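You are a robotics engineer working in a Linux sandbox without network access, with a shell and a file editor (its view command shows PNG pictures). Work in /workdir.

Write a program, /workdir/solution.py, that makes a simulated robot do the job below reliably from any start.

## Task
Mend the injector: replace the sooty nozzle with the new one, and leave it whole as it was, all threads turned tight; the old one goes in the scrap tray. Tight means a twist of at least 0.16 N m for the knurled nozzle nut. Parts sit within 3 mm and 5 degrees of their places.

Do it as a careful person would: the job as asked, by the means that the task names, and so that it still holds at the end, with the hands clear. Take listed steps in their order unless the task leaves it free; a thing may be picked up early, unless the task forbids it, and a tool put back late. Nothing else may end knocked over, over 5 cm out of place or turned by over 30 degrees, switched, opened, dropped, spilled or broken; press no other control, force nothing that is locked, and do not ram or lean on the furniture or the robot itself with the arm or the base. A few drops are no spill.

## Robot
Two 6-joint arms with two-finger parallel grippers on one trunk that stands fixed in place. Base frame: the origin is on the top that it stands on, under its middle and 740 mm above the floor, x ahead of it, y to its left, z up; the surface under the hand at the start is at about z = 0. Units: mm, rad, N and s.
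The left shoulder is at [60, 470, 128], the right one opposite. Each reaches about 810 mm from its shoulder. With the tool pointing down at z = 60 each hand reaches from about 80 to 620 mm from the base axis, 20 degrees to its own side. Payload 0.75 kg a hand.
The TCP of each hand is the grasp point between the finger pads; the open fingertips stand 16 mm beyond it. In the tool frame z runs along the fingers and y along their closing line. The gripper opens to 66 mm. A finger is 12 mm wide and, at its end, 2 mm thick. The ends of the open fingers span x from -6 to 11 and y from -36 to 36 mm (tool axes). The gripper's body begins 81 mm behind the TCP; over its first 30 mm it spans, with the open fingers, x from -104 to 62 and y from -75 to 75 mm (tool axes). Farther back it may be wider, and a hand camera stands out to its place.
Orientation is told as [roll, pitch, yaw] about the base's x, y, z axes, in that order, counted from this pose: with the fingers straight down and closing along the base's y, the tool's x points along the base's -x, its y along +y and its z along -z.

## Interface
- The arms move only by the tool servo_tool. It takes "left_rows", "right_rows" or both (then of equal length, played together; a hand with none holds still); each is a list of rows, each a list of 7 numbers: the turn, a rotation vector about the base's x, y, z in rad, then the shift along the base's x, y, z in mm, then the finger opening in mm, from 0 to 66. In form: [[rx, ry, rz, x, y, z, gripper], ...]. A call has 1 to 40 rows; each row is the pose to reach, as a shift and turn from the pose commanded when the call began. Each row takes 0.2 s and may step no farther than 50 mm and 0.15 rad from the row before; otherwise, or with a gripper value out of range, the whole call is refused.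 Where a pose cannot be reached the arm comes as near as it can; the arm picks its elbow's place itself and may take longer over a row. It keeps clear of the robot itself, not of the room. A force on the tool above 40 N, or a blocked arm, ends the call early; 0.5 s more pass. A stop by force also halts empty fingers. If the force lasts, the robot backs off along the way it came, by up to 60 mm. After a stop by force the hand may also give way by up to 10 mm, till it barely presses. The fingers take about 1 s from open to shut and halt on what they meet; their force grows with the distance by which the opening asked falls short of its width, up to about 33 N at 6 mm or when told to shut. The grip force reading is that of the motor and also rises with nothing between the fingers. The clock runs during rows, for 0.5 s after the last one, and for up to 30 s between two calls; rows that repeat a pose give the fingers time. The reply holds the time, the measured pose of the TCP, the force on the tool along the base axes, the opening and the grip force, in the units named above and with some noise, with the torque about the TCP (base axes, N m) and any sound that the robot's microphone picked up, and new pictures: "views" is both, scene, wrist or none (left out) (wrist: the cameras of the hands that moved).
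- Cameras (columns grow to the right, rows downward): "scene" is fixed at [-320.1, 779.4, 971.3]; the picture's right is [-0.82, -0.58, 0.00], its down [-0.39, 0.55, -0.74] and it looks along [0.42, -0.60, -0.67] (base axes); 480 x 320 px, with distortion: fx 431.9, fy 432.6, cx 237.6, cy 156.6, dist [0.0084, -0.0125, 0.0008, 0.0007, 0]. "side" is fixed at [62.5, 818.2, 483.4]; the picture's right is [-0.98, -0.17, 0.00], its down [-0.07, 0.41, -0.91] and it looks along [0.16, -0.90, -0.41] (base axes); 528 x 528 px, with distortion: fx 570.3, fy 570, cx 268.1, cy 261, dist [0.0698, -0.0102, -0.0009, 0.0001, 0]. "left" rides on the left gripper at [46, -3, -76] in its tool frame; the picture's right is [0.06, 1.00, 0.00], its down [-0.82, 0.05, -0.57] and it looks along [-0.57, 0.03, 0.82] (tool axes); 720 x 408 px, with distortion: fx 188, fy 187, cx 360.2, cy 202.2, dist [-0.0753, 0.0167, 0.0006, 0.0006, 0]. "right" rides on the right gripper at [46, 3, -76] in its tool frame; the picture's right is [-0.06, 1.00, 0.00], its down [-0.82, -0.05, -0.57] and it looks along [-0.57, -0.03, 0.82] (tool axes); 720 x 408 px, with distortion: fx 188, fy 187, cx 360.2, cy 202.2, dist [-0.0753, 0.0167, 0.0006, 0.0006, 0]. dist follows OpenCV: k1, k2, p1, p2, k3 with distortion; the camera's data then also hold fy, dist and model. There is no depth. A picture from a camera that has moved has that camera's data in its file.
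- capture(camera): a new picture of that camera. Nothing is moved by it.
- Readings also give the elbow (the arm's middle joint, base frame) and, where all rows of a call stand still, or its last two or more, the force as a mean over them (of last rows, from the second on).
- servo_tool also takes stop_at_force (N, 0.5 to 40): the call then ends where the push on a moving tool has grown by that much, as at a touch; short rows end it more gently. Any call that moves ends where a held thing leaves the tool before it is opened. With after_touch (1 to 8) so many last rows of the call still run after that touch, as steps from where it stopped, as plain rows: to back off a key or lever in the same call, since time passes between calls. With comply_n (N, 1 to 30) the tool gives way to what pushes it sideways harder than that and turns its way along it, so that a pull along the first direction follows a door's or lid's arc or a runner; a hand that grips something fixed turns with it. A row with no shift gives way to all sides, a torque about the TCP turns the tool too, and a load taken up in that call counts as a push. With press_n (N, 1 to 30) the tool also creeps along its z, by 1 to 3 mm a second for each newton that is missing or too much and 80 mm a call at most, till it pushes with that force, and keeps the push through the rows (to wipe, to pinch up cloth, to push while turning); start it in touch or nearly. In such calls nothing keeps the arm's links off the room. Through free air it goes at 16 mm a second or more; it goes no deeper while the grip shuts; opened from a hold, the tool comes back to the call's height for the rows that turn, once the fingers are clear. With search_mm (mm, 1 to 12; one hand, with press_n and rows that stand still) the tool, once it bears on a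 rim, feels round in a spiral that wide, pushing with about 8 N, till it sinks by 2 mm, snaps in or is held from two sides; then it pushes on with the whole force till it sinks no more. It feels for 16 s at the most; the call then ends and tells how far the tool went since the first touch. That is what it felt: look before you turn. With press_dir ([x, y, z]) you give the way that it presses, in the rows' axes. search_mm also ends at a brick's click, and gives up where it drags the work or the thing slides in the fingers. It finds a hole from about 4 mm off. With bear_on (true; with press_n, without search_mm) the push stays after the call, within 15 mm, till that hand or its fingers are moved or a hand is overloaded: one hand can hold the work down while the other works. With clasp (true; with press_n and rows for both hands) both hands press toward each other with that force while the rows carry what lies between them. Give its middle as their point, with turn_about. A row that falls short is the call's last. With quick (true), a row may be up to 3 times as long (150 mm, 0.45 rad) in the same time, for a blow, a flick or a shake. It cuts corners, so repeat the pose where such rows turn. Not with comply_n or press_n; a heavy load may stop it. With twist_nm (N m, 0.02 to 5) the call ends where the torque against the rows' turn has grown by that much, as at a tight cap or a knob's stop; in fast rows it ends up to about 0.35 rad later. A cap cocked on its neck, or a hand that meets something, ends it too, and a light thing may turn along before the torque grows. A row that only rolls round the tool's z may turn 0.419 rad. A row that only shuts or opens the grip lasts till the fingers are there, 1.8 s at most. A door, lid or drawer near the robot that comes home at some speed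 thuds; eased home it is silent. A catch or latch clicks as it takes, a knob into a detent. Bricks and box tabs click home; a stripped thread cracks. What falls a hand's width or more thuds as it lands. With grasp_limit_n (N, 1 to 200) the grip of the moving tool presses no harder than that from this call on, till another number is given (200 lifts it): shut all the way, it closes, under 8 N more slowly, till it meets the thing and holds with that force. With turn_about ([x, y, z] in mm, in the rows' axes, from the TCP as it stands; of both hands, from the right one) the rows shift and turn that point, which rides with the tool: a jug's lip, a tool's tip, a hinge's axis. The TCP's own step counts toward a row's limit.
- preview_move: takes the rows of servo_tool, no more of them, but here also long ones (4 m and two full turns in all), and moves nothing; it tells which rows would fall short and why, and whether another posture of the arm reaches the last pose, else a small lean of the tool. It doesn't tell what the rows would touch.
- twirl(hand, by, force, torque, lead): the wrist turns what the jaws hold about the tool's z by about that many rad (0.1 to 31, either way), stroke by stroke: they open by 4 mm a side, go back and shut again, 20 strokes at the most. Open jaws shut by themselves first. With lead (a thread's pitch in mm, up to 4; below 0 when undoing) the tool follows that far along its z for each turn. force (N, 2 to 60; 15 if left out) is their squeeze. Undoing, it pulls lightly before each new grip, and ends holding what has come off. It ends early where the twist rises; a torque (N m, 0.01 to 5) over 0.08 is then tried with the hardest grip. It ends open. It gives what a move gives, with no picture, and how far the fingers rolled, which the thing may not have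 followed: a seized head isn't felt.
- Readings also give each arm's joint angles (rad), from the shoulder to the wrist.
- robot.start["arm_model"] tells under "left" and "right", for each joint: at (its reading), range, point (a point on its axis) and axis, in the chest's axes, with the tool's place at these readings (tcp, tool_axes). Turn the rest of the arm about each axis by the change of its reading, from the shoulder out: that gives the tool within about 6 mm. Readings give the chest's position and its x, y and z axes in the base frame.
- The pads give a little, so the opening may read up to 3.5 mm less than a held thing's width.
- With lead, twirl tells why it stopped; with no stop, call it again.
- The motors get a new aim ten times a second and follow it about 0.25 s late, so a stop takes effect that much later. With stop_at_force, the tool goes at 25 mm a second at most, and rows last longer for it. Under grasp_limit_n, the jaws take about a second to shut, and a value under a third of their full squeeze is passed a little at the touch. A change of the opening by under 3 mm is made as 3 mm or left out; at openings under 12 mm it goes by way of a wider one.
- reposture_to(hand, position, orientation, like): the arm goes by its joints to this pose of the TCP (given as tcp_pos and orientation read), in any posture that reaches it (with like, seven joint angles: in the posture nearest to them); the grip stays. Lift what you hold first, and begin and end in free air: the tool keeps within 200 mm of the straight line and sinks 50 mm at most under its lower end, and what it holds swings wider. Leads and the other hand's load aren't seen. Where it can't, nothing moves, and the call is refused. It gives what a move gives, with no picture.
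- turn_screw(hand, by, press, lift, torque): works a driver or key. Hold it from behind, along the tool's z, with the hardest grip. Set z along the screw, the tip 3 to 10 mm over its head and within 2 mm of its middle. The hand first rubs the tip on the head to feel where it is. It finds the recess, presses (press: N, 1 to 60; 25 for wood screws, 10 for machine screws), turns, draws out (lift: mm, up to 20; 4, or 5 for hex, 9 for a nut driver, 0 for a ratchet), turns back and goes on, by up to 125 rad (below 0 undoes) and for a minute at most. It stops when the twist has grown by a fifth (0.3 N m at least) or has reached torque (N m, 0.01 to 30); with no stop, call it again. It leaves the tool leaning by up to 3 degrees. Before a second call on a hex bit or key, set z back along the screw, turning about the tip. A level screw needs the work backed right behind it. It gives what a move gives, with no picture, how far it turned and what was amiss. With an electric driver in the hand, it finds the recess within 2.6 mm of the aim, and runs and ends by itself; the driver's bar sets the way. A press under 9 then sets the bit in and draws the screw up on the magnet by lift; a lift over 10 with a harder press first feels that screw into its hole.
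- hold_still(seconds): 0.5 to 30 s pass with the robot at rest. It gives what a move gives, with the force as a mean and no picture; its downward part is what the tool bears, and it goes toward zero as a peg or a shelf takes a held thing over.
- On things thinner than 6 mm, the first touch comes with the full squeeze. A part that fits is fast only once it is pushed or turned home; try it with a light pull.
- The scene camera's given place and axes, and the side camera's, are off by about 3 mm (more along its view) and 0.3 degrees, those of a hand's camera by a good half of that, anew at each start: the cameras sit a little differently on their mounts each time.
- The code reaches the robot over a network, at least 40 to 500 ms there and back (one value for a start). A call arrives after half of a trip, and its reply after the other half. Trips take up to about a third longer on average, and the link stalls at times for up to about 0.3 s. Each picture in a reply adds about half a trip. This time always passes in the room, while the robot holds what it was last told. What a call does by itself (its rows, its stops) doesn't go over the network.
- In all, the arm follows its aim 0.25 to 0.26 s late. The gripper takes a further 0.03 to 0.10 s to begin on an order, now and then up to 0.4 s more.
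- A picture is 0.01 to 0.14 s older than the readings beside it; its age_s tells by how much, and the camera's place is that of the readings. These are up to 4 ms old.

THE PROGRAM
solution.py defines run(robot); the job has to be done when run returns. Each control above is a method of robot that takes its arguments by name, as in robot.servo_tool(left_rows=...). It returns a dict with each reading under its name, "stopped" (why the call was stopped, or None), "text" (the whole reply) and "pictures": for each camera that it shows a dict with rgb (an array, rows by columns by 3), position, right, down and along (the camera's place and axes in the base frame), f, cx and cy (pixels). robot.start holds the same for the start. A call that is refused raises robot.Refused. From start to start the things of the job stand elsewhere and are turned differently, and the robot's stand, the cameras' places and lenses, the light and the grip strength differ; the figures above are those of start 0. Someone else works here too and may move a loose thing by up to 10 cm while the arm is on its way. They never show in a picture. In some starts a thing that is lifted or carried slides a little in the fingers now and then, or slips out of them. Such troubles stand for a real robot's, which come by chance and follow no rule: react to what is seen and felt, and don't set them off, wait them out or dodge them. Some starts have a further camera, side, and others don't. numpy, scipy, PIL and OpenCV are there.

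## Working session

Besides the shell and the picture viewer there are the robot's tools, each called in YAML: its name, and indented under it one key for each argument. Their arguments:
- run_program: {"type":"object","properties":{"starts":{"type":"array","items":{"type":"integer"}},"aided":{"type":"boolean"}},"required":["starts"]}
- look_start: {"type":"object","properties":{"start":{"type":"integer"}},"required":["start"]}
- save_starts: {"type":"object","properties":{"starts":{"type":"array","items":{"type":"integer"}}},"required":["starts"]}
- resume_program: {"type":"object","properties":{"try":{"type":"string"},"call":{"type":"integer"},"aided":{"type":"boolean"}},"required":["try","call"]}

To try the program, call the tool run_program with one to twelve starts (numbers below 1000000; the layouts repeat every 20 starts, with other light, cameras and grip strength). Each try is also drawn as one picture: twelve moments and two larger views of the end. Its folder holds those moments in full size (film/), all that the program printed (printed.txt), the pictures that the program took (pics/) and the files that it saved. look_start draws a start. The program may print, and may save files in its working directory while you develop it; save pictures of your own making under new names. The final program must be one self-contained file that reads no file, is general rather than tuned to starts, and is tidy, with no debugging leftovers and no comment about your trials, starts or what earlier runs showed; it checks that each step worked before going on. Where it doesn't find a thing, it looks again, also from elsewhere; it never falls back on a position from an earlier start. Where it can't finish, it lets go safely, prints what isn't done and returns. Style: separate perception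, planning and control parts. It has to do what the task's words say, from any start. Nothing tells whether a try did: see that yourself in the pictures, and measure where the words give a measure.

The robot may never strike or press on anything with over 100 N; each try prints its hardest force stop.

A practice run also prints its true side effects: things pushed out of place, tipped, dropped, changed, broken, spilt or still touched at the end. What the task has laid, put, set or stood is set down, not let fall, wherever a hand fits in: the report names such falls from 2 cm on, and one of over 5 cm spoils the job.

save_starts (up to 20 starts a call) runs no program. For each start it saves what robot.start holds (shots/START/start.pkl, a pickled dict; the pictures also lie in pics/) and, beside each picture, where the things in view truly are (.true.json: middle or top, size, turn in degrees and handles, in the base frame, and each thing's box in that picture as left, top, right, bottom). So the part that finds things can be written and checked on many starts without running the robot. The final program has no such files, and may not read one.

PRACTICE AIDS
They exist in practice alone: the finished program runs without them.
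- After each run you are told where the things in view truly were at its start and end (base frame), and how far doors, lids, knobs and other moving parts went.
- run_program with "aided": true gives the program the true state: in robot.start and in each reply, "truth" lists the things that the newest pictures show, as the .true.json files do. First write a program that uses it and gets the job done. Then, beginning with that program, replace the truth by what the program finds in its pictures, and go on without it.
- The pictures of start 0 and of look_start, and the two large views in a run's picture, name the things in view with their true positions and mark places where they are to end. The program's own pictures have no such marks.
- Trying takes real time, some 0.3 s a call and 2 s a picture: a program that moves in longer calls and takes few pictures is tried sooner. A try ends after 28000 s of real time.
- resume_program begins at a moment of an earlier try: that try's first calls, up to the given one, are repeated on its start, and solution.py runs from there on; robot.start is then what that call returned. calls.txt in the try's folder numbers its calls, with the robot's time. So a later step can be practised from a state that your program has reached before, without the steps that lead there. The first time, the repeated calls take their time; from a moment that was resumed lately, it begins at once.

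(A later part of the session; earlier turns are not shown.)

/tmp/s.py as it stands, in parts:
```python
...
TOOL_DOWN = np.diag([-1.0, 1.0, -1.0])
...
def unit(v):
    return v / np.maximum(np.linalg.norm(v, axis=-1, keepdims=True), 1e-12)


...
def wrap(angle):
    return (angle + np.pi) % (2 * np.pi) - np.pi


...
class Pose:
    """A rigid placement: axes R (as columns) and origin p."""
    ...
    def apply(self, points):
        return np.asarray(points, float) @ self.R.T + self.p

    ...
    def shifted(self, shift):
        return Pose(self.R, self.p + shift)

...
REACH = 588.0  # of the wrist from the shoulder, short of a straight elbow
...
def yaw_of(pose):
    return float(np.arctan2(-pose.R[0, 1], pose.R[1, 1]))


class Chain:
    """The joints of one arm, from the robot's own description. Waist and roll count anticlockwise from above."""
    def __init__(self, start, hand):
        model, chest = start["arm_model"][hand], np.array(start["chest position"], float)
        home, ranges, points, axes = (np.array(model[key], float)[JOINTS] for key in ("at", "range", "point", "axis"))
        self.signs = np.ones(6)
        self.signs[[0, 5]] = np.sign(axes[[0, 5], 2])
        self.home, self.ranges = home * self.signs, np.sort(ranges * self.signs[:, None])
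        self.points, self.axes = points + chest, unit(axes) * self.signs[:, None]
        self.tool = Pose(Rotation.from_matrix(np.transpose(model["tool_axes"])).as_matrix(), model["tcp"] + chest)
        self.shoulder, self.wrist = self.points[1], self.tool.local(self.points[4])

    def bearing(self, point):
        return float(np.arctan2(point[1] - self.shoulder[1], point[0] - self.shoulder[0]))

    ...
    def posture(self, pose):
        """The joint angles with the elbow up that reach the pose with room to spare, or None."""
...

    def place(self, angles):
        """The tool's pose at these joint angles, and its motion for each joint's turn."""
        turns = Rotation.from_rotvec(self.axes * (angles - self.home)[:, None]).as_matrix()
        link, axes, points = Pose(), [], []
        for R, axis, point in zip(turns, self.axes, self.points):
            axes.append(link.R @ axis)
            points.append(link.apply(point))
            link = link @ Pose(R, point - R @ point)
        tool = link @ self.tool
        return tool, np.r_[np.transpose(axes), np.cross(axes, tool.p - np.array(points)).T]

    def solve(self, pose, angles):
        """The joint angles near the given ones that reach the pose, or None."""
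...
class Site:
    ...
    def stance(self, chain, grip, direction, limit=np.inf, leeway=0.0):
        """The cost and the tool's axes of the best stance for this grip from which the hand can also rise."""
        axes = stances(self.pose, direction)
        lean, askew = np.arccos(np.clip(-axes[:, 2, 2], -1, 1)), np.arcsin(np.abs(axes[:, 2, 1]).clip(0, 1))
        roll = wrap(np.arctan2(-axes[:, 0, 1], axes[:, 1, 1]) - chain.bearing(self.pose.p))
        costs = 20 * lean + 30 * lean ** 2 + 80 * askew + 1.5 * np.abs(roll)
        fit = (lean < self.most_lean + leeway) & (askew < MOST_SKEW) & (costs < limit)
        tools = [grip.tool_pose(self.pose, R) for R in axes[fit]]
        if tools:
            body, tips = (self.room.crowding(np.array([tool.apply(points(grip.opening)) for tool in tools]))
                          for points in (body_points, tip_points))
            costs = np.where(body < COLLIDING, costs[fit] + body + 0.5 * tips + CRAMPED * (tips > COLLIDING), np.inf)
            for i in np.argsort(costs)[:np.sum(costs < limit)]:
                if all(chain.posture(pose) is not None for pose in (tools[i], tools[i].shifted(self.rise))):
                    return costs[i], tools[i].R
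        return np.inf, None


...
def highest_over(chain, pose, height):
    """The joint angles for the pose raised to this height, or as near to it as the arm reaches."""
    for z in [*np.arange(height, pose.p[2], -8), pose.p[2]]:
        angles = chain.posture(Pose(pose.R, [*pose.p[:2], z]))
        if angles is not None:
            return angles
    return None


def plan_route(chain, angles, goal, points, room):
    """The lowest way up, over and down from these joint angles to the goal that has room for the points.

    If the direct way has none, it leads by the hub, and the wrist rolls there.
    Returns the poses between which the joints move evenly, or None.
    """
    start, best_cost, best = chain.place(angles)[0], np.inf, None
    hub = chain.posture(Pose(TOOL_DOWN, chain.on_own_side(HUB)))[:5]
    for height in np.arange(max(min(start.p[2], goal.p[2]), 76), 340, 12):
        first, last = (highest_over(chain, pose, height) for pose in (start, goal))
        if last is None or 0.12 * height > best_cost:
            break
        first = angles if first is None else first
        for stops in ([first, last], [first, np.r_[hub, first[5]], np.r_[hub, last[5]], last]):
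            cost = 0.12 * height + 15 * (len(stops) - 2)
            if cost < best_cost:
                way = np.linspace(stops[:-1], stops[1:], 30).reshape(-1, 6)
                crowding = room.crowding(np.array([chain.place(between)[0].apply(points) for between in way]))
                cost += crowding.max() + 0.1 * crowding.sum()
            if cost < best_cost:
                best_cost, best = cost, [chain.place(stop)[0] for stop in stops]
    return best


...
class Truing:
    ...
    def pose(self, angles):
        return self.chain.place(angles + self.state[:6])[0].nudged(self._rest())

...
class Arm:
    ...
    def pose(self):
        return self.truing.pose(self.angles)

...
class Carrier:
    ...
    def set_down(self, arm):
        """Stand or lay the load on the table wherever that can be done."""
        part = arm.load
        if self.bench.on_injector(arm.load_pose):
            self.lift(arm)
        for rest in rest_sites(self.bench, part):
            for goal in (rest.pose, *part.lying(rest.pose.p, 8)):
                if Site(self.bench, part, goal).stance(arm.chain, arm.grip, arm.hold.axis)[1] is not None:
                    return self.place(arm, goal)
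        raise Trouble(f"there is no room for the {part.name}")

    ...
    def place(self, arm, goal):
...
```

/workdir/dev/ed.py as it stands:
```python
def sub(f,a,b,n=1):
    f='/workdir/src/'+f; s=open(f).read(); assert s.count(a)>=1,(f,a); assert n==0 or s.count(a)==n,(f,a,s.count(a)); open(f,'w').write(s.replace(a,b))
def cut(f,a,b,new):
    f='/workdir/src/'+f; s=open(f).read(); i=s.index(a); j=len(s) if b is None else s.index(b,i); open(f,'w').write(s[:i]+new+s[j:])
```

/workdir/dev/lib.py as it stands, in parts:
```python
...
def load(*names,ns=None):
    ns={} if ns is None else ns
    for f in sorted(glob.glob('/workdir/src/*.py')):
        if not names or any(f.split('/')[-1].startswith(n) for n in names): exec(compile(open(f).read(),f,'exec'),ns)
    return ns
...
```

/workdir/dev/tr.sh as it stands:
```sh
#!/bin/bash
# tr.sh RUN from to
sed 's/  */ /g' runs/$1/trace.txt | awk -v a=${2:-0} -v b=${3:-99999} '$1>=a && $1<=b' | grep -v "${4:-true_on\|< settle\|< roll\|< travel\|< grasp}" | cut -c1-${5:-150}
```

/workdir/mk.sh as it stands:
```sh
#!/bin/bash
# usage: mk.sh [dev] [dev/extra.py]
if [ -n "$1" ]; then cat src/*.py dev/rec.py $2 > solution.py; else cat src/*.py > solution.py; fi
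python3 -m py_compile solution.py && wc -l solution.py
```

View /workdir/runs/030_start210/film.png

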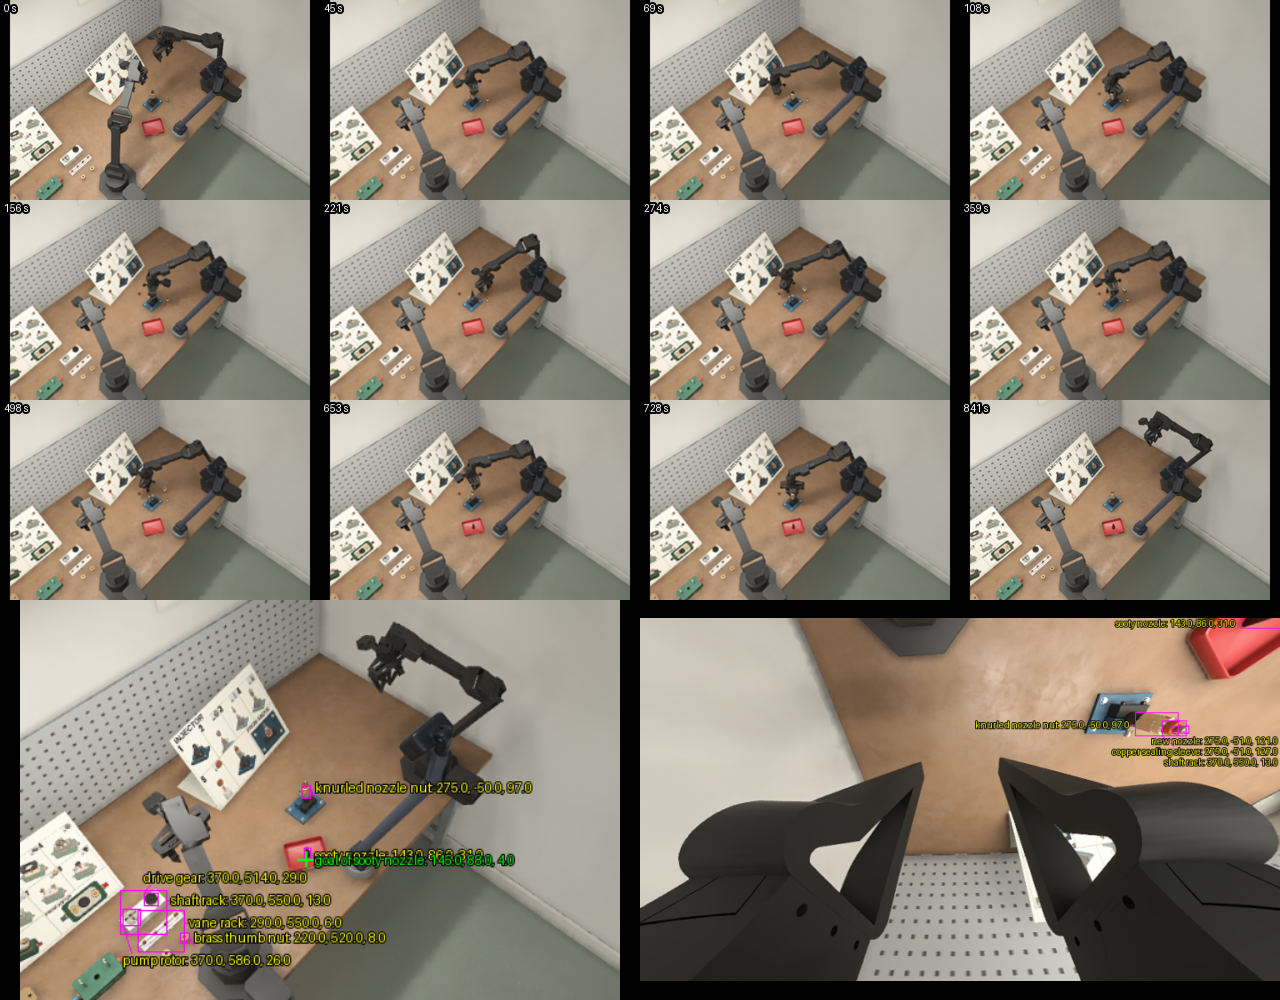

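```bash
cd /workdir; dev/tr.sh 030_start210 215 345 "true_on\|< settle\|< roll" 170
```

```text
 218 c141 < slide 4 calls 2.18 p [ 279.6 -175.2 34.9] q6 -0.99 miss [-0.1 -0.9 -2.2] [-0.3 0.1 -0. ] F [2.8, 2.5, 13.3] gap 27.8
 218 c142 #306 true_hold nut sup 0.76 n 84 d [ 0.1 -0.1 -1.5] [-0.4 -0.1 -0. ] foot [ 280.2 -174.7 -0.6] err [-3.8 0.2 -0.6] tilt 0.3/0
 218 c142 > release right
 223 c146 #308 spot nut sup 0.65 n 133 d [-0.6 0.2 -0.1] [ 0. -0.2 0. ] foot [ 279.4 -174.5 -0.1] err [-3.5 0.5 -0.1] tilt 0.2/0
 223 c146 #309 spot nut sup 0.41 n 107 d [-1.2 0.5 1. ] [-0.1 0.1 -0. ] foot [ 278.9 -174.2 49. ] err [-4.1 0.7 1. ] tilt 179.9/0
 223 c146 > carry sooty nozzle cost 3 right open 33 lean -0 goal [151.7 88.9 4. ] [0. 0. 1.]
 223 c146 > pick right sooty nozzle 
 230 c149 < travel 3 calls None p [280.7 -48.5 183. ] q6 -0.03 miss [ 0.2 -0.7 -3. ] [-0.1 -0.2 -0.2] F [7.8, 14.4, 5.3] gap 32.9
 235 c154 < slide 2 calls -0.35 p [281.5 -49.5 137.8] q6 -0.04 miss [-0.5 0.5 0.3] [0. 0.1 0.1] F [2.5, 3.5, 5.5] gap 32.9
 240 c159 < grasp 1 calls None p [282.2 -48.2 138.6] q6 -0.04 F [-3.4, -6.4, -0.7] gap 8.1
 240 c159 > lift right
 248 c167 < slide 8 calls 0.94 p [282.7 -47.2 179.7] q6 -0.04 miss [-0.4 -0.8 0.9] [ 0.3 -0.1 -0. ] F [-1.5, -3.5, -9.0] gap 8.1
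 248 c168 #317 true_hold sooty nozzle sup 0.98 n 30 d [-0.5 -0.9 -0.6] [-0.5 0.3 -0. ] foot [281.1 -49.9 134.4] err [ 0.3 0.2 -0.6] tilt 0.5/0
 248 c168 > place right [151.7 88.9 4. ]
 248 c168 > bring right [151.7 88.9 4. ] 44.00
 248 c168 !! bring Mishap('the sooty nozzle cannot be brought to its place')
 248 c168 > set_down right
 248 c168 > lift right
 254 c173 < slide 5 calls -2.19 p [282.6 -47.5 223.8] q6 -0.04 miss [-0.1 0.2 -2.2] [0.1 0.1 0.1] F [-10.2, -17.7, -10.0] gap 8.1
 254 c173 > place right [ 370.9 -103.5 0. ]
 254 c173 > bring right [ 370.9 -103.5 0. ] 34.00
 258 c175 < travel 2 calls None p [ 373.4 -102.3 78.5] q6 -0.57 miss [-0.1 -0.4 0.6] [ 0.1 -0.3 0.2] F [2.6, 2.3, 5.0] gap 8.1
 259 c177 #319 true_hold sooty nozzle sup 0.98 n 31 d [-1.1 -0.4 -1. ] [-0.2 0.9 -0. ] foot [ 370.7 -105.1 29.5] err [-1. -1.9 -0.5] tilt 0.6/0
 264 c181 #321 true_hold sooty nozzle sup 0.98 n 31 d [-1.1 -0.4 -0.8] [-0.2 0.9 0. ] foot [ 370.5 -102.6 11.5] err [-1.6 -2.8 -0.5] tilt 0.5/1
 270 c186 < slide 5 calls 2.58 p [ 372.9 -102. 44.9] q6 -0.57 miss [ 0.1 -0.9 -2.6] [-0.4 0.3 0.1] F [-4.6, -3.8, 7.4] gap 8.1
 270 c187 #323 true_hold sooty nozzle sup 0.92 n 31 d [-1.3 -0.6 -1. ] [-0.5 1.4 0. ] foot [ 370.7 -102.5 -0.6] err [-1. -2.6 -0.6] tilt 0.4/1
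 270 c187 > release right
 276 c191 #325 spot sooty nozzle sup 0.86 n 60 d [-0.5 0.4 -0. ] [ 0. -0. -0.] foot [ 370.4 -102.2 -0. ] err [-1.5 -3.2 -0. ] tilt 0.0/0
 276 c191 > check_injector
 276 c191 > hover spacer [279.9 -51. 84. ]
 282 c194 < travel 3 calls None p [281.2 -49.2 134. ] q6 -0.04 miss [-0.1 0.4 -1. ] [-0.2 0.1 -0.1] F [2.2, 4.5, 6.4] gap 65.9
 282 c195 > carry sooty nozzle cost 4 right open 33 lean -0 goal [151.7 88.9 4. ] [0. 0. 1.]
 282 c195 > pick right sooty nozzle 
 287 c197 < travel 2 calls None p [ 373.3 -102.1 85.4] q6 -0.69 miss [-1. 0.3 0.6] [-0.1 -0.2 0. ] F [2.4, 2.8, 5.4] gap 32.9
 287 c198 #330 spot sooty nozzle sup 0.89 n 60 d [ 0.1 0.1 -0. ] [-0. -0. -0.] foot [ 370.4 -102.1 -0. ] err [-1.5 -3.1 -0. ] tilt 0.0/0
 289 c200 #332 spot sooty nozzle sup 0.78 n 64 d [ 0. -0.2 0.1] [-0.1 0.1 -0. ] foot [ 370.5 -102.3 0.1] err [-1.4 -3.3 0.1] tilt 0.1/0
 291 c202 < slide 2 calls -0.84 p [ 372. -101.6 43.2] q6 -0.69 miss [ 0.5 -0.3 0.8] [ 0. -0.2 -0. ] F [2.8, 2.1, 5.3] gap 32.9
 291 c203 #334 spot sooty nozzle sup 0.83 n 66 d [0.1 0. 0.1] [-0.1 0.1 -0. ] foot [ 370.6 -102.2 0.2] err [-1.3 -3.2 0.2] tilt 0.1/0
 293 c204 < grasp 1 calls None p [ 371.9 -101.6 42.8] q6 -0.69 F [2.6, 1.8, 8.2] gap 8.1
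 293 c204 > lift right
 295 c206 #336 true_hold sooty nozzle sup 0.96 n 27 d [-0.1 -0.2 -0.5] [-0. 0. -0.] foot [ 369.9 -102.4 38.9] err [-1.9 -2.3 -0.1] tilt 0.4/0
 295 c206 > place right [151.7 88.9 4. ]
 295 c206 > bring right [151.7 88.9 4. ] 44.00
 295 c206 !! travel Mishap('the right hand has no way to [153. 88. 91.]')
 295 c206 > set_down right
 295 c206 > place right [ 370.9 -103.5 0. ]
 295 c206 > bring right [ 370.9 -103.5 0. ] 34.00
 298 c207 < travel 1 calls None p [ 372.7 -103.2 79. ] q6 -0.55 miss [-0.5 0.3 -1.6] [-0.1 0.2 -0.1] F [6.7, 8.1, -3.0] gap 8.1
 298 c209 #338 true_hold sooty nozzle sup 0.98 n 27 d [-0. -0.1 -0.4] [-0. -0. -0.] foot [ 371.8 -103.9 35.4] err [-2.3 -3. 0.4] tilt 0.3/0
 301 c211 #340 true_hold sooty nozzle sup 0.98 n 27 d [-0.1 -0.2 -0.4] [-0. 0.1 -0. ] foot [ 371.3 -104.7 9.1] err [-1.6 -3.6 1.1] tilt 0.2/0
 306 c215 < slide 4 calls 3.43 p [ 372.9 -103.7 43.8] q6 -0.55 miss [-0.8 0.8 -3.4] [-0.1 0.3 -0. ] F [7.6, 6.9, 16.9] gap 8.1
 306 c216 #342 true_hold sooty nozzle sup 0.90 n 27 d [-0.2 -0.3 -0.3] [-0.1 0.2 0. ] foot [ 371.6 -104.5 0.6] err [-1.4 -3.5 0.6] tilt 0.2/0
 306 c216 > release right
 311 c220 #344 spot sooty nozzle sup 0.78 n 60 d [-0.5 0.3 -0.2] [-0. -0. -0.] foot [ 371. -104.2 -0.2] err [-1.9 -3.3 -0.2] tilt 0.0/0
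 311 c220 > check_injector
 311 c220 > hover spacer [280.2 -50.8 83.9]
 316 c222 < travel 2 calls None p [281.3 -48.3 135.1] q6 -0.04 miss [ 0.2 -0.4 -2.2] [ 0.1 -0. -0.2] F [10.2, 16.5, 2.1] gap 65.9
 316 c223 > carry sooty nozzle cost 4 right open 33 lean -0 goal [151.7 88.9 4. ] [0. 0. 1.]
 316 c223 > pick right sooty nozzle 
 321 c225 < travel 2 calls None p [ 372.6 -104.3 85.5] q6 -0.69 miss [0.4 0.4 0.3] [0.1 0.1 0.2] F [1.4, 3.8, 5.7] gap 32.9
 321 c226 #349 spot sooty nozzle sup 0.81 n 60 d [-0. 0.2 0. ] [ 0. -0. 0.] foot [ 371. -104. -0.2] err [-1.9 -3. -0.2] tilt 0.0/0
 323 c228 #351 spot sooty nozzle sup 0.80 n 64 d [ 0.1 -0.2 0.3] [-0.1 0.1 -0. ] foot [ 371.1 -104.2 0.1] err [-1.8 -3.1 0.1] tilt 0.2/0
 325 c230 < slide 2 calls -0.99 p [ 373.3 -103.7 43.1] q6 -0.70 miss [-0.2 -0.1 1. ] [-0. 0.1 0.2] F [1.8, 4.1, 5.4] gap 32.9
 325 c231 #353 spot sooty nozzle sup 0.79 n 66 d [ 0.2 -0.1 0. ] [-0. 0.1 -0. ] foot [ 371.3 -104.2 0.1] err [-1.6 -3.2 0.1] tilt 0.1/0
 327 c232 < grasp 1 calls None p [ 373.2 -103.4 42.3] q6 -0.69 F [2.0, 3.5, 8.2] gap 8.1
 327 c232 > lift right
 330 c233 STOP stopped in row 8 (right hand): the held thing left the tool; the commanded pose is now the measured one
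 330 c233 !! lift Mishap('the sooty nozzle is not in the fingers')
 331 c234 > recover sooty nozzle
 331 c234 > find sooty nozzle 
 331 c234 > overview right 
 334 c235 < travel 1 calls None p [ 271.5 -103.4 215.1] q6 -1.05 miss [-1.5 -1.4 -9.8] [-1. 0.9 0.4] F [7.3, 12.0, 1.5] gap 65.9
 336 c237 < travel 1 calls None p [ 208.9 -105.7 214.2] q6 -1.07 miss [-0.7 0.8 0.9] [0.3 0.1 0.2] F [-1.7, -1.8, 2.1] gap 65.9
 338 c239 < travel 1 calls None p [ 329.8 -103. 214.3] q6 -1.07 miss [ 1.9 -1.8 0.8] [ 0. -0.3 -0.2] F [-6.0, -9.9, -3.4] gap 65.9
 340 c241 < travel 1 calls None p [ 382.1 -106.8 239.1] q6 -1.13 miss [-0.4 1.9 0.4] [-0.2 -0.3 0.1] F [8.5, 16.7, 6.2] gap 65.9
 340 c244 > hover sooty nozzle [373.2 -98.7 0. ]
```

```bash
cd /workdir; dev/tr.sh 030_start210 480 620 "true_on\|< settle\|< roll\|spot\|true_hold\|slide" 170; cat dev/t11.py | head -50
```

```text
 490 c357 < grasp 1 calls None p [ 372.8 -103.1 44.9] q6 -0.69 F [3.1, 5.3, -1.2] gap 8.1
 490 c357 > lift right
 492 c359 > place right [151.7 88.9 4. ]
 492 c359 > bring right [151.7 88.9 4. ] 44.00
 492 c359 !! travel Mishap('the right hand has no way to [153. 88. 92.]')
 492 c359 > set_down right
 492 c359 > place right [ 370.9 -103.5 0. ]
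 492 c359 > bring right [ 370.9 -103.5 0. ] 34.00
 494 c360 < travel 1 calls None p [ 371.6 -101.9 79.9] q6 -0.57 miss [ 0.7 -1. -1.5] [-0.3 0.2 -0. ] F [1.0, 3.3, 5.6] gap 8.1
 502 c369 > release right
 509 c373 > check_injector
 509 c373 > hover spacer [280.1 -50.8 83.7]
 514 c376 < travel 3 calls None p [281.1 -49.1 133.3] q6 -0.04 miss [ 0.3 0.5 -0.5] [0.2 0.1 0. ] F [8.1, 15.6, 2.6] gap 65.9
 514 c377 > carry sooty nozzle cost 3 right open 33 lean -0 goal [151.7 88.9 4. ] [0. 0. 1.]
 514 c377 > pick right sooty nozzle 
 519 c379 < travel 2 calls None p [ 373.4 -102. 85.2] q6 0.00 miss [-0.3 0.6 0.7] [-0.2 0.2 -0. ] F [2.4, 2.8, 5.7] gap 32.9
 525 c386 < grasp 1 calls None p [ 373.9 -103.4 41.2] q6 0.00 F [5.4, 4.5, 7.1] gap 8.1
 525 c386 > lift right
 527 c388 > place right [151.7 88.9 4. ]
 527 c388 > bring right [151.7 88.9 4. ] 44.00
 536 c390 < travel 2 calls None p [153.2 89.4 85.4] q6 -1.88 miss [-0.3 -1.1 2.6] [0.5 0.1 0.1] F [-3.1, -26.5, -6.7] gap 8.1
 536 c391 #706 fit_tray hull sup 0.92 n 26 d [ 1.1 -0.7 -0. ] [ 0. 0. -0.7] 
 536 c391 < follow_tray 1 calls 1.00 (array([147.8, 89.1, 0. ]), [145.0, 88.0, 13.0])
 545 c400 > release right
 551 c404 > check_injector
 551 c404 > hover spacer [280.1 -50.9 83.8]
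 558 c407 < travel 3 calls None p [280. -49.4 132.1] q6 -0.04 miss [1.3 0.7 0.7] [-0.1 -0.2 -0.1] F [2.7, 3.0, 5.2] gap 65.9
 558 c408 > carry new nozzle cost 3 right open 33 lean -0 goal [279.9 -51. 94. ] [0. 0. 1.]
 558 c408 > pick right new nozzle 
 561 c409 < travel 1 calls None p [ 217.8 -128.4 90.5] q6 -0.43 miss [ 0.3 -1.4 -5.3] [-0.5 0.5 -0.4] F [6.3, 13.6, -0.4] gap 32.9
 567 c415 < grasp 1 calls None p [ 218.3 -130.4 39.9] q6 -0.42 F [-2.6, -5.8, 3.5] gap 8.1
 567 c415 > lift right
 569 c417 > place right [279.9 -51. 94. ]
 569 c417 > bring right [279.9 -51. 94. ] 32.00
 575 c420 < travel 3 calls None p [280.9 -49. 166.5] q6 -0.04 miss [-0.3 -0.7 0.5] [-0.1 -0. -0.1] F [9.5, 17.3, 5.6] gap 8.1
 598 c443 > release right
 604 c447 > carry nut cost 0 right open 53 lean -0 goal [279.9 -51. 79. ] [0. 0. 1.]
 604 c447 > pick right nut 
 610 c450 < travel 3 calls None p [ 279.1 -175.1 78.4] q6 -0.06 miss [0.3 0.6 1.5] [-0. 0. 0.3] F [1.6, 1.8, 5.8] gap 53.3
 617 c457 < grasp 1 calls None p [ 279.3 -175.1 30.2] q6 -0.05 F [1.4, 3.0, 9.2] gap 28.1
 617 c457 > lift right
 619 c459 > place right [279.9 -51. 79. ]
 619 c459 > bring right [279.9 -51. 79. ] 78.00
from lg import *
import time
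class A_:
    def __init__(s,st,h): s.chain=Chain(st,h); s.hand=h
st=pickle.load(open('/workdir/shots/0/start.pkl','rb'))
def bench_of(r):
    L=logof(r); arms=[A_(st,h) for h in ('left','right')]; b=Bench([a.chain.shoulder for a in arms])
    b.vise=Pose(*[e for e in L if e['who']=='true_on'][0]['expected']); b.assume_whole()
    b.tray=stood(Pose(*[e for e in L if e['model']=='hull' and e['support']>0.45][-1]['fit']))
    z=np.load(L[0]['dir']+'/chart.npz'); b.bare,b.covered=z['bare'],z['covered']
    if b.vise.p[1]<5: arms.reverse()
    return b,arms
def free(b,room,q,pose):
    P=pose.apply(np.concatenate([q.rims()*[1,1,k] for k in (0.33,0.66,1)])); P=P[P[:,2]<q.radius+3]
    return (room.layers[...,0][cells(P)]<P[:,2]*0+2).all()
if __name__=='__main__':
  rng=np.random.default_rng(int(sys.argv[1])); tot=0; bad=0
  for r in sys.argv[2:]:
    b,arms=bench_of(r); b.sleeve.pose=plan_aside(arms[0],b,b.sleeve).goal; b.nut.pose=plan_aside(arms[0],b,b.nut).goal; s=r[4:]
    for k in range(8):
        q=[b.nut,b.new,b.sleeve,b.sooty][k%4]; keep=q.pose; q.pose=None; room=b.room()
        while True:
            p=b.vise.p+np.r_[rng.normal(size=2)*110,0]; h=rng.uniform(0,6.3); pose=q.resting(p,np.pi/2,h)
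            if free(b,room,q,pose) and not b.in_tray(p) and p[0]>-40: break
        roll=np.array([-np.sin(h),np.cos(h),0]); hit=''
        for d in range(0,int(rng.uniform(0,160)),2):
            if not free(b,room,q,pose.shifted(roll*2)): hit='*'; break
            pose=pose.shifted(roll*2)
        q.pose=pose; t=time.time()
        floor=b.tray.apply(UP*4); goals=[q.resting(floor)]+q.lying(floor,8) if q is b.sooty else [b.seat(q)]
        p=plan_step(arms,b,q,goals); tot+=1; bad+=p is None or p.cost>CRAMPED
        s+=' | %s%s%s '%(q.name[:3],hit,q.middle(pose)[:2].round().astype(int))+('NONE' if p is None else '%.0f%s%s'%(p.cost,'E' if p.grip.endwise else 'n' if p.grip.cost else '','' if p.goal.axis[2]>.5 else 'L'))+' %.0fs'%(time.time()-t)
        q.pose=keep
    print(s,flush=True)
  print(bad,'of',tot)
```

```bash
cd /workdir; grep -n "posture(\|REACH\|leeway" src/*.py; cat dev/ed.py; python3 - <<'E'
import sys,pickle; sys.path.insert(0,'/workdir/dev')
from lg import *
st=pickle.load(open('/workdir/shots/0/start.pkl','rb'))
c=Chain(st,'left'); print(c.ranges, c.points, c.home)
print(np.linalg.norm(c.points[2]-c.points[1]),np.linalg.norm(c.points[4]-c.points[2]))
for d in (570,588,595,600,603,605):
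    w=c.shoulder+unit(np.array([215,-470,250.]))*d
    P=Pose(TOOL_DOWN,w-TOOL_DOWN@c.wrist); waist=c.bearing(w)
    print(d,c.solve(P,np.array([waist,0.3,1.2,0,1.6,wrap(-waist)])))
E
```

```text
src/50_chain.py:8:REACH = 588.0  # of the wrist from the shoulder, short of a straight elbow
src/50_chain.py:40:    def posture(self, pose):
src/50_chain.py:43:        if not 170 < np.linalg.norm(wrist - self.shoulder) < REACH:
src/60_plan.py:166:    def stance(self, chain, grip, direction, limit=np.inf, leeway=0.0):
src/60_plan.py:172:        fit = (lean < self.most_lean + leeway) & (askew < MOST_SKEW) & (costs < limit)
src/60_plan.py:179:                if all(chain.posture(pose) is not None for pose in (tools[i], tools[i].shifted(self.rise))):
src/60_plan.py:262:        angles = chain.posture(Pose(pose.R, [*pose.p[:2], z]))
src/60_plan.py:275:    hub = chain.posture(Pose(TOOL_DOWN, chain.on_own_side(HUB)))[:5]
src/60_plan.py:298:        if chain.posture(pose) is not None:
src/70_arm.py:226:        posture = self.chain.posture(target)
src/80_job.py:95:        axes = Site(self.bench, part, goal).stance(arm.chain, arm.grip, arm.hold.axis, leeway=0.12)[1]
def sub(f,a,b,n=1):
    f='/workdir/src/'+f; s=open(f).read(); assert s.count(a)>=1,(f,a); assert n==0 or s.count(a)==n,(f,a,s.count(a)); open(f,'w').write(s.replace(a,b))
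def cut(f,a,b,new):
    f='/workdir/src/'+f; s=open(f).read(); i=s.index(a); j=len(s) if b is None else s.index(b,i); open(f,'w').write(s[:i]+new+s[j:])
[[-3.05  3.05]
 [-1.82  1.22]
 [ 0.03  3.11]
 [-3.05  3.05]
 [-1.83  2.2 ]
 [-3.05  3.05]] [[ 59.9 470.   80. ]
 [ 59.9 470.  128. ]
 [ 84.9 450.9 432.3]
 [239.8 332.7 477.1]
 [317.2 273.5 499.6]
 [316.6 274.1 394.8]] [-0.65 -0.09  1.44 -0.    1.81  0.65]
305.9220488948124 299.9388937767158
570 [-1.14  0.58  0.89  0.    1.67  1.14]
588 [-1.14  0.68  0.68  0.    1.78  1.14]
595 [-1.14  0.74  0.58  0.    1.83  1.14]
600 [-1.14  0.79  0.48  0.    1.88  1.14]
603 [-1.14  0.83  0.39  0.    1.92  1.14]
605 [-1.14  0.87  0.3   0.    1.97  1.14]
```

```bash
cd /workdir; python3 - <<'E'
import sys; sys.path.insert(0,'/workdir/dev')
from ed import *
sub('50_chain.py','''REACH = 588.0  # of the wrist from the shoulder, short of a straight elbow
''','''REACH = 600.0  # of the wrist from the shoulder, short of a straight elbow
RESERVE = 12.0  # of reach, kept by a plan for what turns out a little otherwise
''')
sub('50_chain.py','''        self.points, self.axes = points + chest''','''        self.ranges[3], self.ranges[4, 0] = (-1.58, 1.58), 0.17  # the wrist is not to flip over
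        self.points, self.axes = points + chest''')
cut('50_chain.py','    def posture(','    def place(','''    def posture(self, pose, reserve=0.0):
        """The joint angles with the elbow up that reach the pose with this reserve, or None."""
        wrist = pose.apply(self.wrist)
        if not 160 + reserve < np.linalg.norm(wrist - self.shoulder) < REACH - reserve:
            return None
        waist = self.bearing(wrist)
        angles = self.solve(pose, np.array([waist, 0.3, 1.2, 0, 1.6, wrap(yaw_of(pose) - waist)]))
        if angles is None:
            return None
        angles[5] = wrap(angles[5])
        to_spare = np.minimum(angles - self.ranges[:, 0], self.ranges[:, 1] - angles)
        return angles if to_spare.min() > 0.03 + reserve / 240 else None

''')
sub('60_plan.py','''        """The cost and the tool's axes of the best stance for this grip from which the hand can also rise."""
''','''        """The cost and the tool's axes of the best stance for this grip from which the hand can also rise.

        The leeway is the share of the reserves of lean and reach that may be used up.
        """
''')
sub('60_plan.py','''        costs = 20 * lean + 30 * lean ** 2 + 80 * askew + 1.5 * np.abs(roll)
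        fit = (lean < self.most_lean + leeway) & ''','''        costs = 20 * lean + 30 * lean ** 2 + 80 * askew + 1.5 * np.abs(roll) + 10 * leeway
        fit = (lean < self.most_lean + 0.15 * leeway) & ''')
sub('60_plan.py','''                if all(chain.posture(pose) is not None for pose in (tools[i], tools[i].shifted(self.rise))):
                    return costs[i], tools[i].R
        return np.inf, None
''','''                poses = tools[i], tools[i].shifted(self.rise)
                if all(chain.posture(pose, RESERVE * (1 - leeway)) is not None for pose in poses):
                    return costs[i], tools[i].R
        return np.inf, None

    def axes_with_load(self, arm):
        """The tool's axes for the part as it lies in the arm's fingers by now, or None."""
        options = (self.stance(arm.chain, arm.grip, arm.hold.axis, leeway=share) for share in (0, 0.4, 0.8))
        return min(options, key=lambda option: option[0])[1]
''')
cut('60_plan.py','    for z in [*np.arange(height','def plan_route','''    for z in np.arange(height, pose.p[2], -8):
        angles = chain.posture(Pose(pose.R, [*pose.p[:2], z]), RESERVE)
        if angles is not None:
            return angles
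    return chain.posture(pose)


''')
sub('60_plan.py','''        if chain.posture(pose) is not None:
            return pose''','''        if chain.posture(pose, RESERVE) is not None:
            return pose''')
sub('80_job.py','''.stance(arm.chain, arm.grip, arm.hold.axis, leeway=0.12)[1]''','''.axes_with_load(arm)''')
sub('80_job.py','''.stance(arm.chain, arm.grip, arm.hold.axis)[1] is not None''','''.axes_with_load(arm) is not None''')
E
cat src/*.py > /tmp/s.py; python3 dev/undef.py /tmp/s.py; dev/tr.sh 030_start216 380 760 "true_on\|< settle\|< roll\|slide\|< travel" 170 | head -120
```

```text
undefined {}
unused ['run']
long []
 384 c202 #406 spot new nozzle sup 0.47 n 141 d [-0.3 0. -0.3] [-0. 0. -0.] foot [366.8 -52.2 -1.5] err [-0.1 -1.2 -1.5] tilt 0.0/0
 388 c204 #408 spot new nozzle sup 0.57 n 145 d [-0.3 0. 0.1] [ 0. -0. -0.] foot [366.5 -52.2 -1.5] err [-0.4 -1.2 -1.5] tilt 0.1/0
 392 c207 #410 spot new nozzle sup 0.59 n 147 d [ 0.2 -0.2 0.3] [-0. -0. -0.] foot [366.7 -52.4 -1.2] err [-0.2 -1.4 -1.2] tilt 0.1/0
 394 c208 < grasp 1 calls None p [364.8 -51.8 41.7] q6 2.02 F [-5.5, -8.9, 1.6] gap 8.2
 394 c208 > lift right
 397 c210 #412 true_hold new nozzle sup 0.55 n 91 d [-0.2 0.1 -0.1] [-0.1 0. 0. ] foot [365.3 -53.7 34. ] err [-1.4 -2.4 -2. ] tilt 0.7/1
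 397 c210 > place right [282.9 -54. 94. ]
 397 c210 > bring right [282.9 -54. 94. ] 32.00
 411 c215 #414 true_hold new nozzle sup 0.51 n 91 d [0.1 0. 0.3] [0. 0. 0.] foot [281.6 -53.3 127.5] err [ 0.7 1.6 -1.5] tilt 0.2/0
 426 c225 #416 true_hold new nozzle sup 0.55 n 92 d [0. 0.1 0.3] [0. 0. 0.] foot [281.5 -53.9 114.5] err [ 0.7 1. -1.5] tilt 0.3/0
 443 c237 #418 true_hold new nozzle sup 0.61 n 92 d [ 0.1 -0.1 0. ] [-0.4 0.2 0. ] foot [284.2 -53.9 106.7] err [ 0.4 1.2 -2.3] tilt 0.1/0
 454 c245 #420 true_hold new nozzle sup 0.62 n 75 d [-0. -0.2 0.2] [-0.5 0.3 0. ] foot [283.3 -52.9 92. ] err [ 0.3 0.9 -2.1] tilt 0.5/0
 454 c245 > release right
 462 c249 > carry nut cost 2 right open 53 lean -0 goal [282.9 -54. 79. ] [0. 0. 1.]
 462 c249 > pick right nut 
 471 c253 #424 spot nut sup 0.59 n 133 d [ 0.1 -0.2 -0.1] [-0. 0.2 0. ] foot [ 346.1 -162.2 -0.7] err [-1.7 -2.2 -0.7] tilt 0.2/0
 471 c253 #425 spot nut sup 0.45 n 107 d [ 0.3 -0.7 -1. ] [-0. 0.1 0. ] foot [ 346.3 -162.7 46.4] err [-1.6 -2.8 -1.6] tilt 179.9/0
 475 c255 #427 spot nut sup 0.65 n 129 d [ 0.3 -0.2 1.3] [-0. 0.2 -0. ] foot [ 346.4 -162.3 0.7] err [-1.3 -2.4 0.7] tilt 0.2/0
 475 c255 #428 spot nut sup 0.37 n 113 d [ 0.8 -0.9 -0.7] [ 0. -0. 0.] foot [ 347. -163. 46.7] err [-0.9 -3. -1.3] tilt 179.9/0
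 490 c266 #430 spot nut sup 0.64 n 127 d [-0.2 -0.1 -0.6] [ 0. 0.3 -0. ] foot [ 346.3 -162.4 0.1] err [-1.4 -2.4 0.1] tilt 0.3/0
 490 c266 #431 spot nut sup 0.43 n 113 d [-0.9 0.2 0.8] [-0.1 -0. -0. ] foot [ 345.6 -162.1 49.4] err [-2.2 -2.1 1.4] tilt 179.9/0
 493 c267 < grasp 1 calls None p [ 347.2 -162. 34.1] q6 -1.17 F [8.0, 8.9, 0.5] gap 27.9
 493 c267 > lift right
 495 c269 #433 true_hold nut sup 0.66 n 89 d [-0.3 0. -4.2] [0.1 0.5 0. ] foot [ 348.4 -161.3 43.1] err [-2.4 -2.5 0.1] tilt 0.5/0
 495 c269 > place right [282.9 -54. 79. ]
 495 c269 > bring right [282.9 -54. 79. ] 78.00
 500 c270 STOP stopped in row 7 (right hand): the held thing left the tool; the commanded pose is now the measured one
 500 c270 !! travel Mishap('the nut is not in the fingers')
 501 c271 > recover nut
 501 c271 > find nut 
 501 c271 > overview right 
 513 c281 > hover nut [ 337.2 -189.6 0. ]
 534 c283 #814 identify nut sup 0.50 n 140 d [-0.3 0.2 -0.4] [ 0. -0. 0.6] foot [ 345.3 -166.9 13.6] err [-1.9 -1.5 -1.4] tilt 90.0/90
 534 c283 #815 identify nut sup 0.47 n 143 d [1. 2.2 0.7] [-0. 0. 1.3] foot [ 329.6 -209.8 14.7] err [-1.3 0.8 -0.3] tilt 90.0/90
 534 c283 < find 12 calls None (array([ 345.3, -166.9, 13.6]), array([-0.3, -0.9, 0. ]), [331.0, -184.0, 15.0])
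 534 c283 > check_injector
 534 c283 > hover new nozzle [282.9 -53.2 94. ]
 543 c287 > carry nut cost 108 right open 41 lean -40 goal [181.4 -81.2 0. ] [0. 0. 1.]
 543 c287 > pick right nut 
 558 c291 #820 spot nut sup 0.61 n 105 d [-0.4 -0.9 -0.2] [ 0. -0. -1.1] foot [ 344.9 -167.8 13.4] err [-2.7 -2.2 -1.6] tilt 90.0/90
 558 c291 #821 spot nut sup 0.47 n 103 d [-0.5 1.9 -0.3] [ 0. -0. -2.3] foot [ 328.2 -210. 13.3] err [-1.4 0.1 -1.7] tilt 90.0/90
 561 c293 #823 spot nut sup 0.66 n 105 d [-0.1 -0.1 0.5] [ 0. -0. 0.5] foot [ 344.8 -168. 13.8] err [-2.6 -2.4 -1.2] tilt 90.1/90
 561 c293 #824 spot nut sup 0.48 n 143 d [ 1.8 1.9 -0.8] [ 0.1 -0. 3. ] foot [ 329.2 -210.6 12.5] err [-2.1 0.1 -2.4] tilt 89.9/90
 572 c301 #826 spot nut sup 0.67 n 101 d [ 0.2 -0.2 0.5] [ 0.1 -0. -0.2] foot [ 345. -168.2 14.3] err [-2.5 -2.6 -0.7] tilt 90.1/90
 572 c301 #827 spot nut sup 0.53 n 141 d [ 0.8 2.4 -1.5] [ 0.1 -0. 1.2] foot [ 328.6 -210.4 12.3] err [-2.3 0.1 -2.6] tilt 89.9/90
 574 c302 < grasp 1 calls None p [ 333.3 -195.7 21. ] q6 -1.15 F [-3.3, -2.3, 4.7] gap 28.1
 574 c302 > lift right
 577 c304 #829 true_hold nut sup 0.59 n 81 d [0.1 0.4 0. ] [ 0.1 -0. 0.1] foot [ 342.8 -169.1 59.8] err [-2.6 -2.5 -1. ] tilt 89.6/90
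 577 c304 > place right [181.4 -81.2 0. ]
 577 c304 > bring right [181.4 -81.2 0. ] 34.00
 591 c309 #831 true_hold nut sup 0.74 n 79 d [-0.8 -0.6 -0.6] [-0.2 0.8 -0. ] foot [181.7 -81.6 33.9] err [-0.1 1.4 -0.1] tilt 0.3/0
 595 c311 #833 true_hold nut sup 0.71 n 80 d [-0.7 -0.5 -0.5] [-0.2 0.8 -0. ] foot [181. -81.4 9.1] err [0.1 1.5 0.1] tilt 0.1/0
 602 c316 #835 true_hold nut sup 0.62 n 81 d [ 0.2 0.1 -0.3] [0.2 0.1 0. ] foot [182.3 -79.8 -0.1] err [ 1.2 1. -0.1] tilt 0.8/0
 602 c316 > release right
 609 c320 #837 spot nut sup 0.57 n 142 d [-1.6 0.4 0.6] [-0.2 -0. 0. ] foot [180.4 -79.6 0.6] err [-0.4 2.5 0.6] tilt 0.2/0
 609 c320 #838 spot nut sup 0.42 n 135 d [-1.1 1. -0.7] [-0.1 0. -0. ] foot [181. -79. 47.3] err [ 0.2 2.9 -0.7] tilt 179.9/0
 609 c320 > carry nut cost 4 right open 53 lean -0 goal [282.9 -54. 79. ] [0. 0. 1.]
 609 c320 > pick right nut 
 619 c324 #840 spot nut sup 0.54 n 131 d [-0.3 0.6 -0. ] [ 0. -0.2 0. ] foot [180.2 -78.9 0.6] err [-0.8 3. 0.6] tilt 0.2/0
 619 c324 #841 spot nut sup 0.42 n 105 d [-1.1 0.1 1.2] [-0.1 0.1 0. ] foot [179.3 -79.4 49.8] err [-1.6 2.5 1.8] tilt 179.9/0
 622 c326 #843 spot nut sup 0.66 n 131 d [ 0.5 -0.1 -0.3] [-0. -0.3 0. ] foot [180.6 -79.1 0.3] err [-0.4 2.9 0.3] tilt 0.3/0
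 622 c326 #844 spot nut sup 0.38 n 113 d [-0.8 -1.4 2.4] [-0.2 -0.1 -0. ] foot [179.3 -80.4 51. ] err [-1.5 1.5 3. ] tilt 179.8/0
 626 c329 #846 spot nut sup 0.66 n 127 d [ 0.4 0.2 -0.3] [-0.2 -0.2 -0. ] foot [180.8 -78.9 0. ] err [-0.2 3.2 0. ] tilt 0.3/0
 626 c329 #847 spot nut sup 0.39 n 113 d [-0.8 -0.8 1.8] [-0.2 -0.1 -0. ] foot [179.6 -79.9 50.1] err [-1.2 2. 2.1] tilt 179.7/0
 629 c330 < grasp 1 calls None p [180. -79.9 31.3] q6 -0.23 F [0.2, 0.3, 7.5] gap 28.1
 629 c330 > lift right
 631 c332 #849 true_hold nut sup 0.70 n 86 d [0.7 1.1 2.3] [ 0.5 -0.6 0. ] foot [182.1 -78.9 46.9] err [-1.1 2.1 0.9] tilt 0.7/0
 631 c332 > place right [282.9 -54. 79. ]
 631 c332 > bring right [282.9 -54. 79. ] 78.00
 642 c337 #851 true_hold nut sup 0.71 n 87 d [0.8 1. 1.4] [ 0.1 -0.1 0. ] foot [282.8 -53.9 152.8] err [ 0.1 1.4 -1.2] tilt 0.8/1
 647 c340 #853 true_hold nut sup 0.72 n 86 d [0.7 1.1 1.5] [ 0.1 -0.3 0. ] foot [282.6 -54.4 124.9] err [-0.4 0.7 -0.1] tilt 0.3/0
 651 c342 #855 true_hold nut sup 0.69 n 86 d [0.5 0.6 1.5] [-0.5 -0.1 0. ] foot [281.4 -54.7 109.1] err [-0.4 0.5 -0.9] tilt 0.6/0
 673 c358 #857 true_hold nut sup 0.69 n 66 d [0.4 0.7 1.6] [-0.9 0.2 0. ] foot [282.9 -53.5 79.2] err [0. 0.5 0.2] tilt 0.2/0
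 673 c358 > release right
 680 c362 > tighten
 690 c367 > run_down right
 697 c371 < grasp 1 calls None p [282.9 -54.3 113. ] q6 2.70 F [8.5, 16.6, -0.7] gap 28.1
 712 c380 < mean_twist 3 calls 0.04 q6 -1.995 p [282.6 -54.2 112. ]
 723 c386 < grasp 1 calls None p [283.1 -53.9 112.6] q6 2.70 F [-4.2, -10.0, 0.0] gap 28.1
 733 c391 < mean_twist 3 calls 0.08 q6 -1.997 p [282.4 -53.9 111.9]
 750 c401 < grasp 1 calls None p [283. -53.8 109.7] q6 2.70 F [-4.2, -7.9, 0.4] gap 28.1
 760 c406 < mean_twist 3 calls 0.05 q6 -2.000 p [282.5 -54. 108.7]
```

```bash
cd /workdir; ./mk.sh dev
```

```text
2327 solution.py
```

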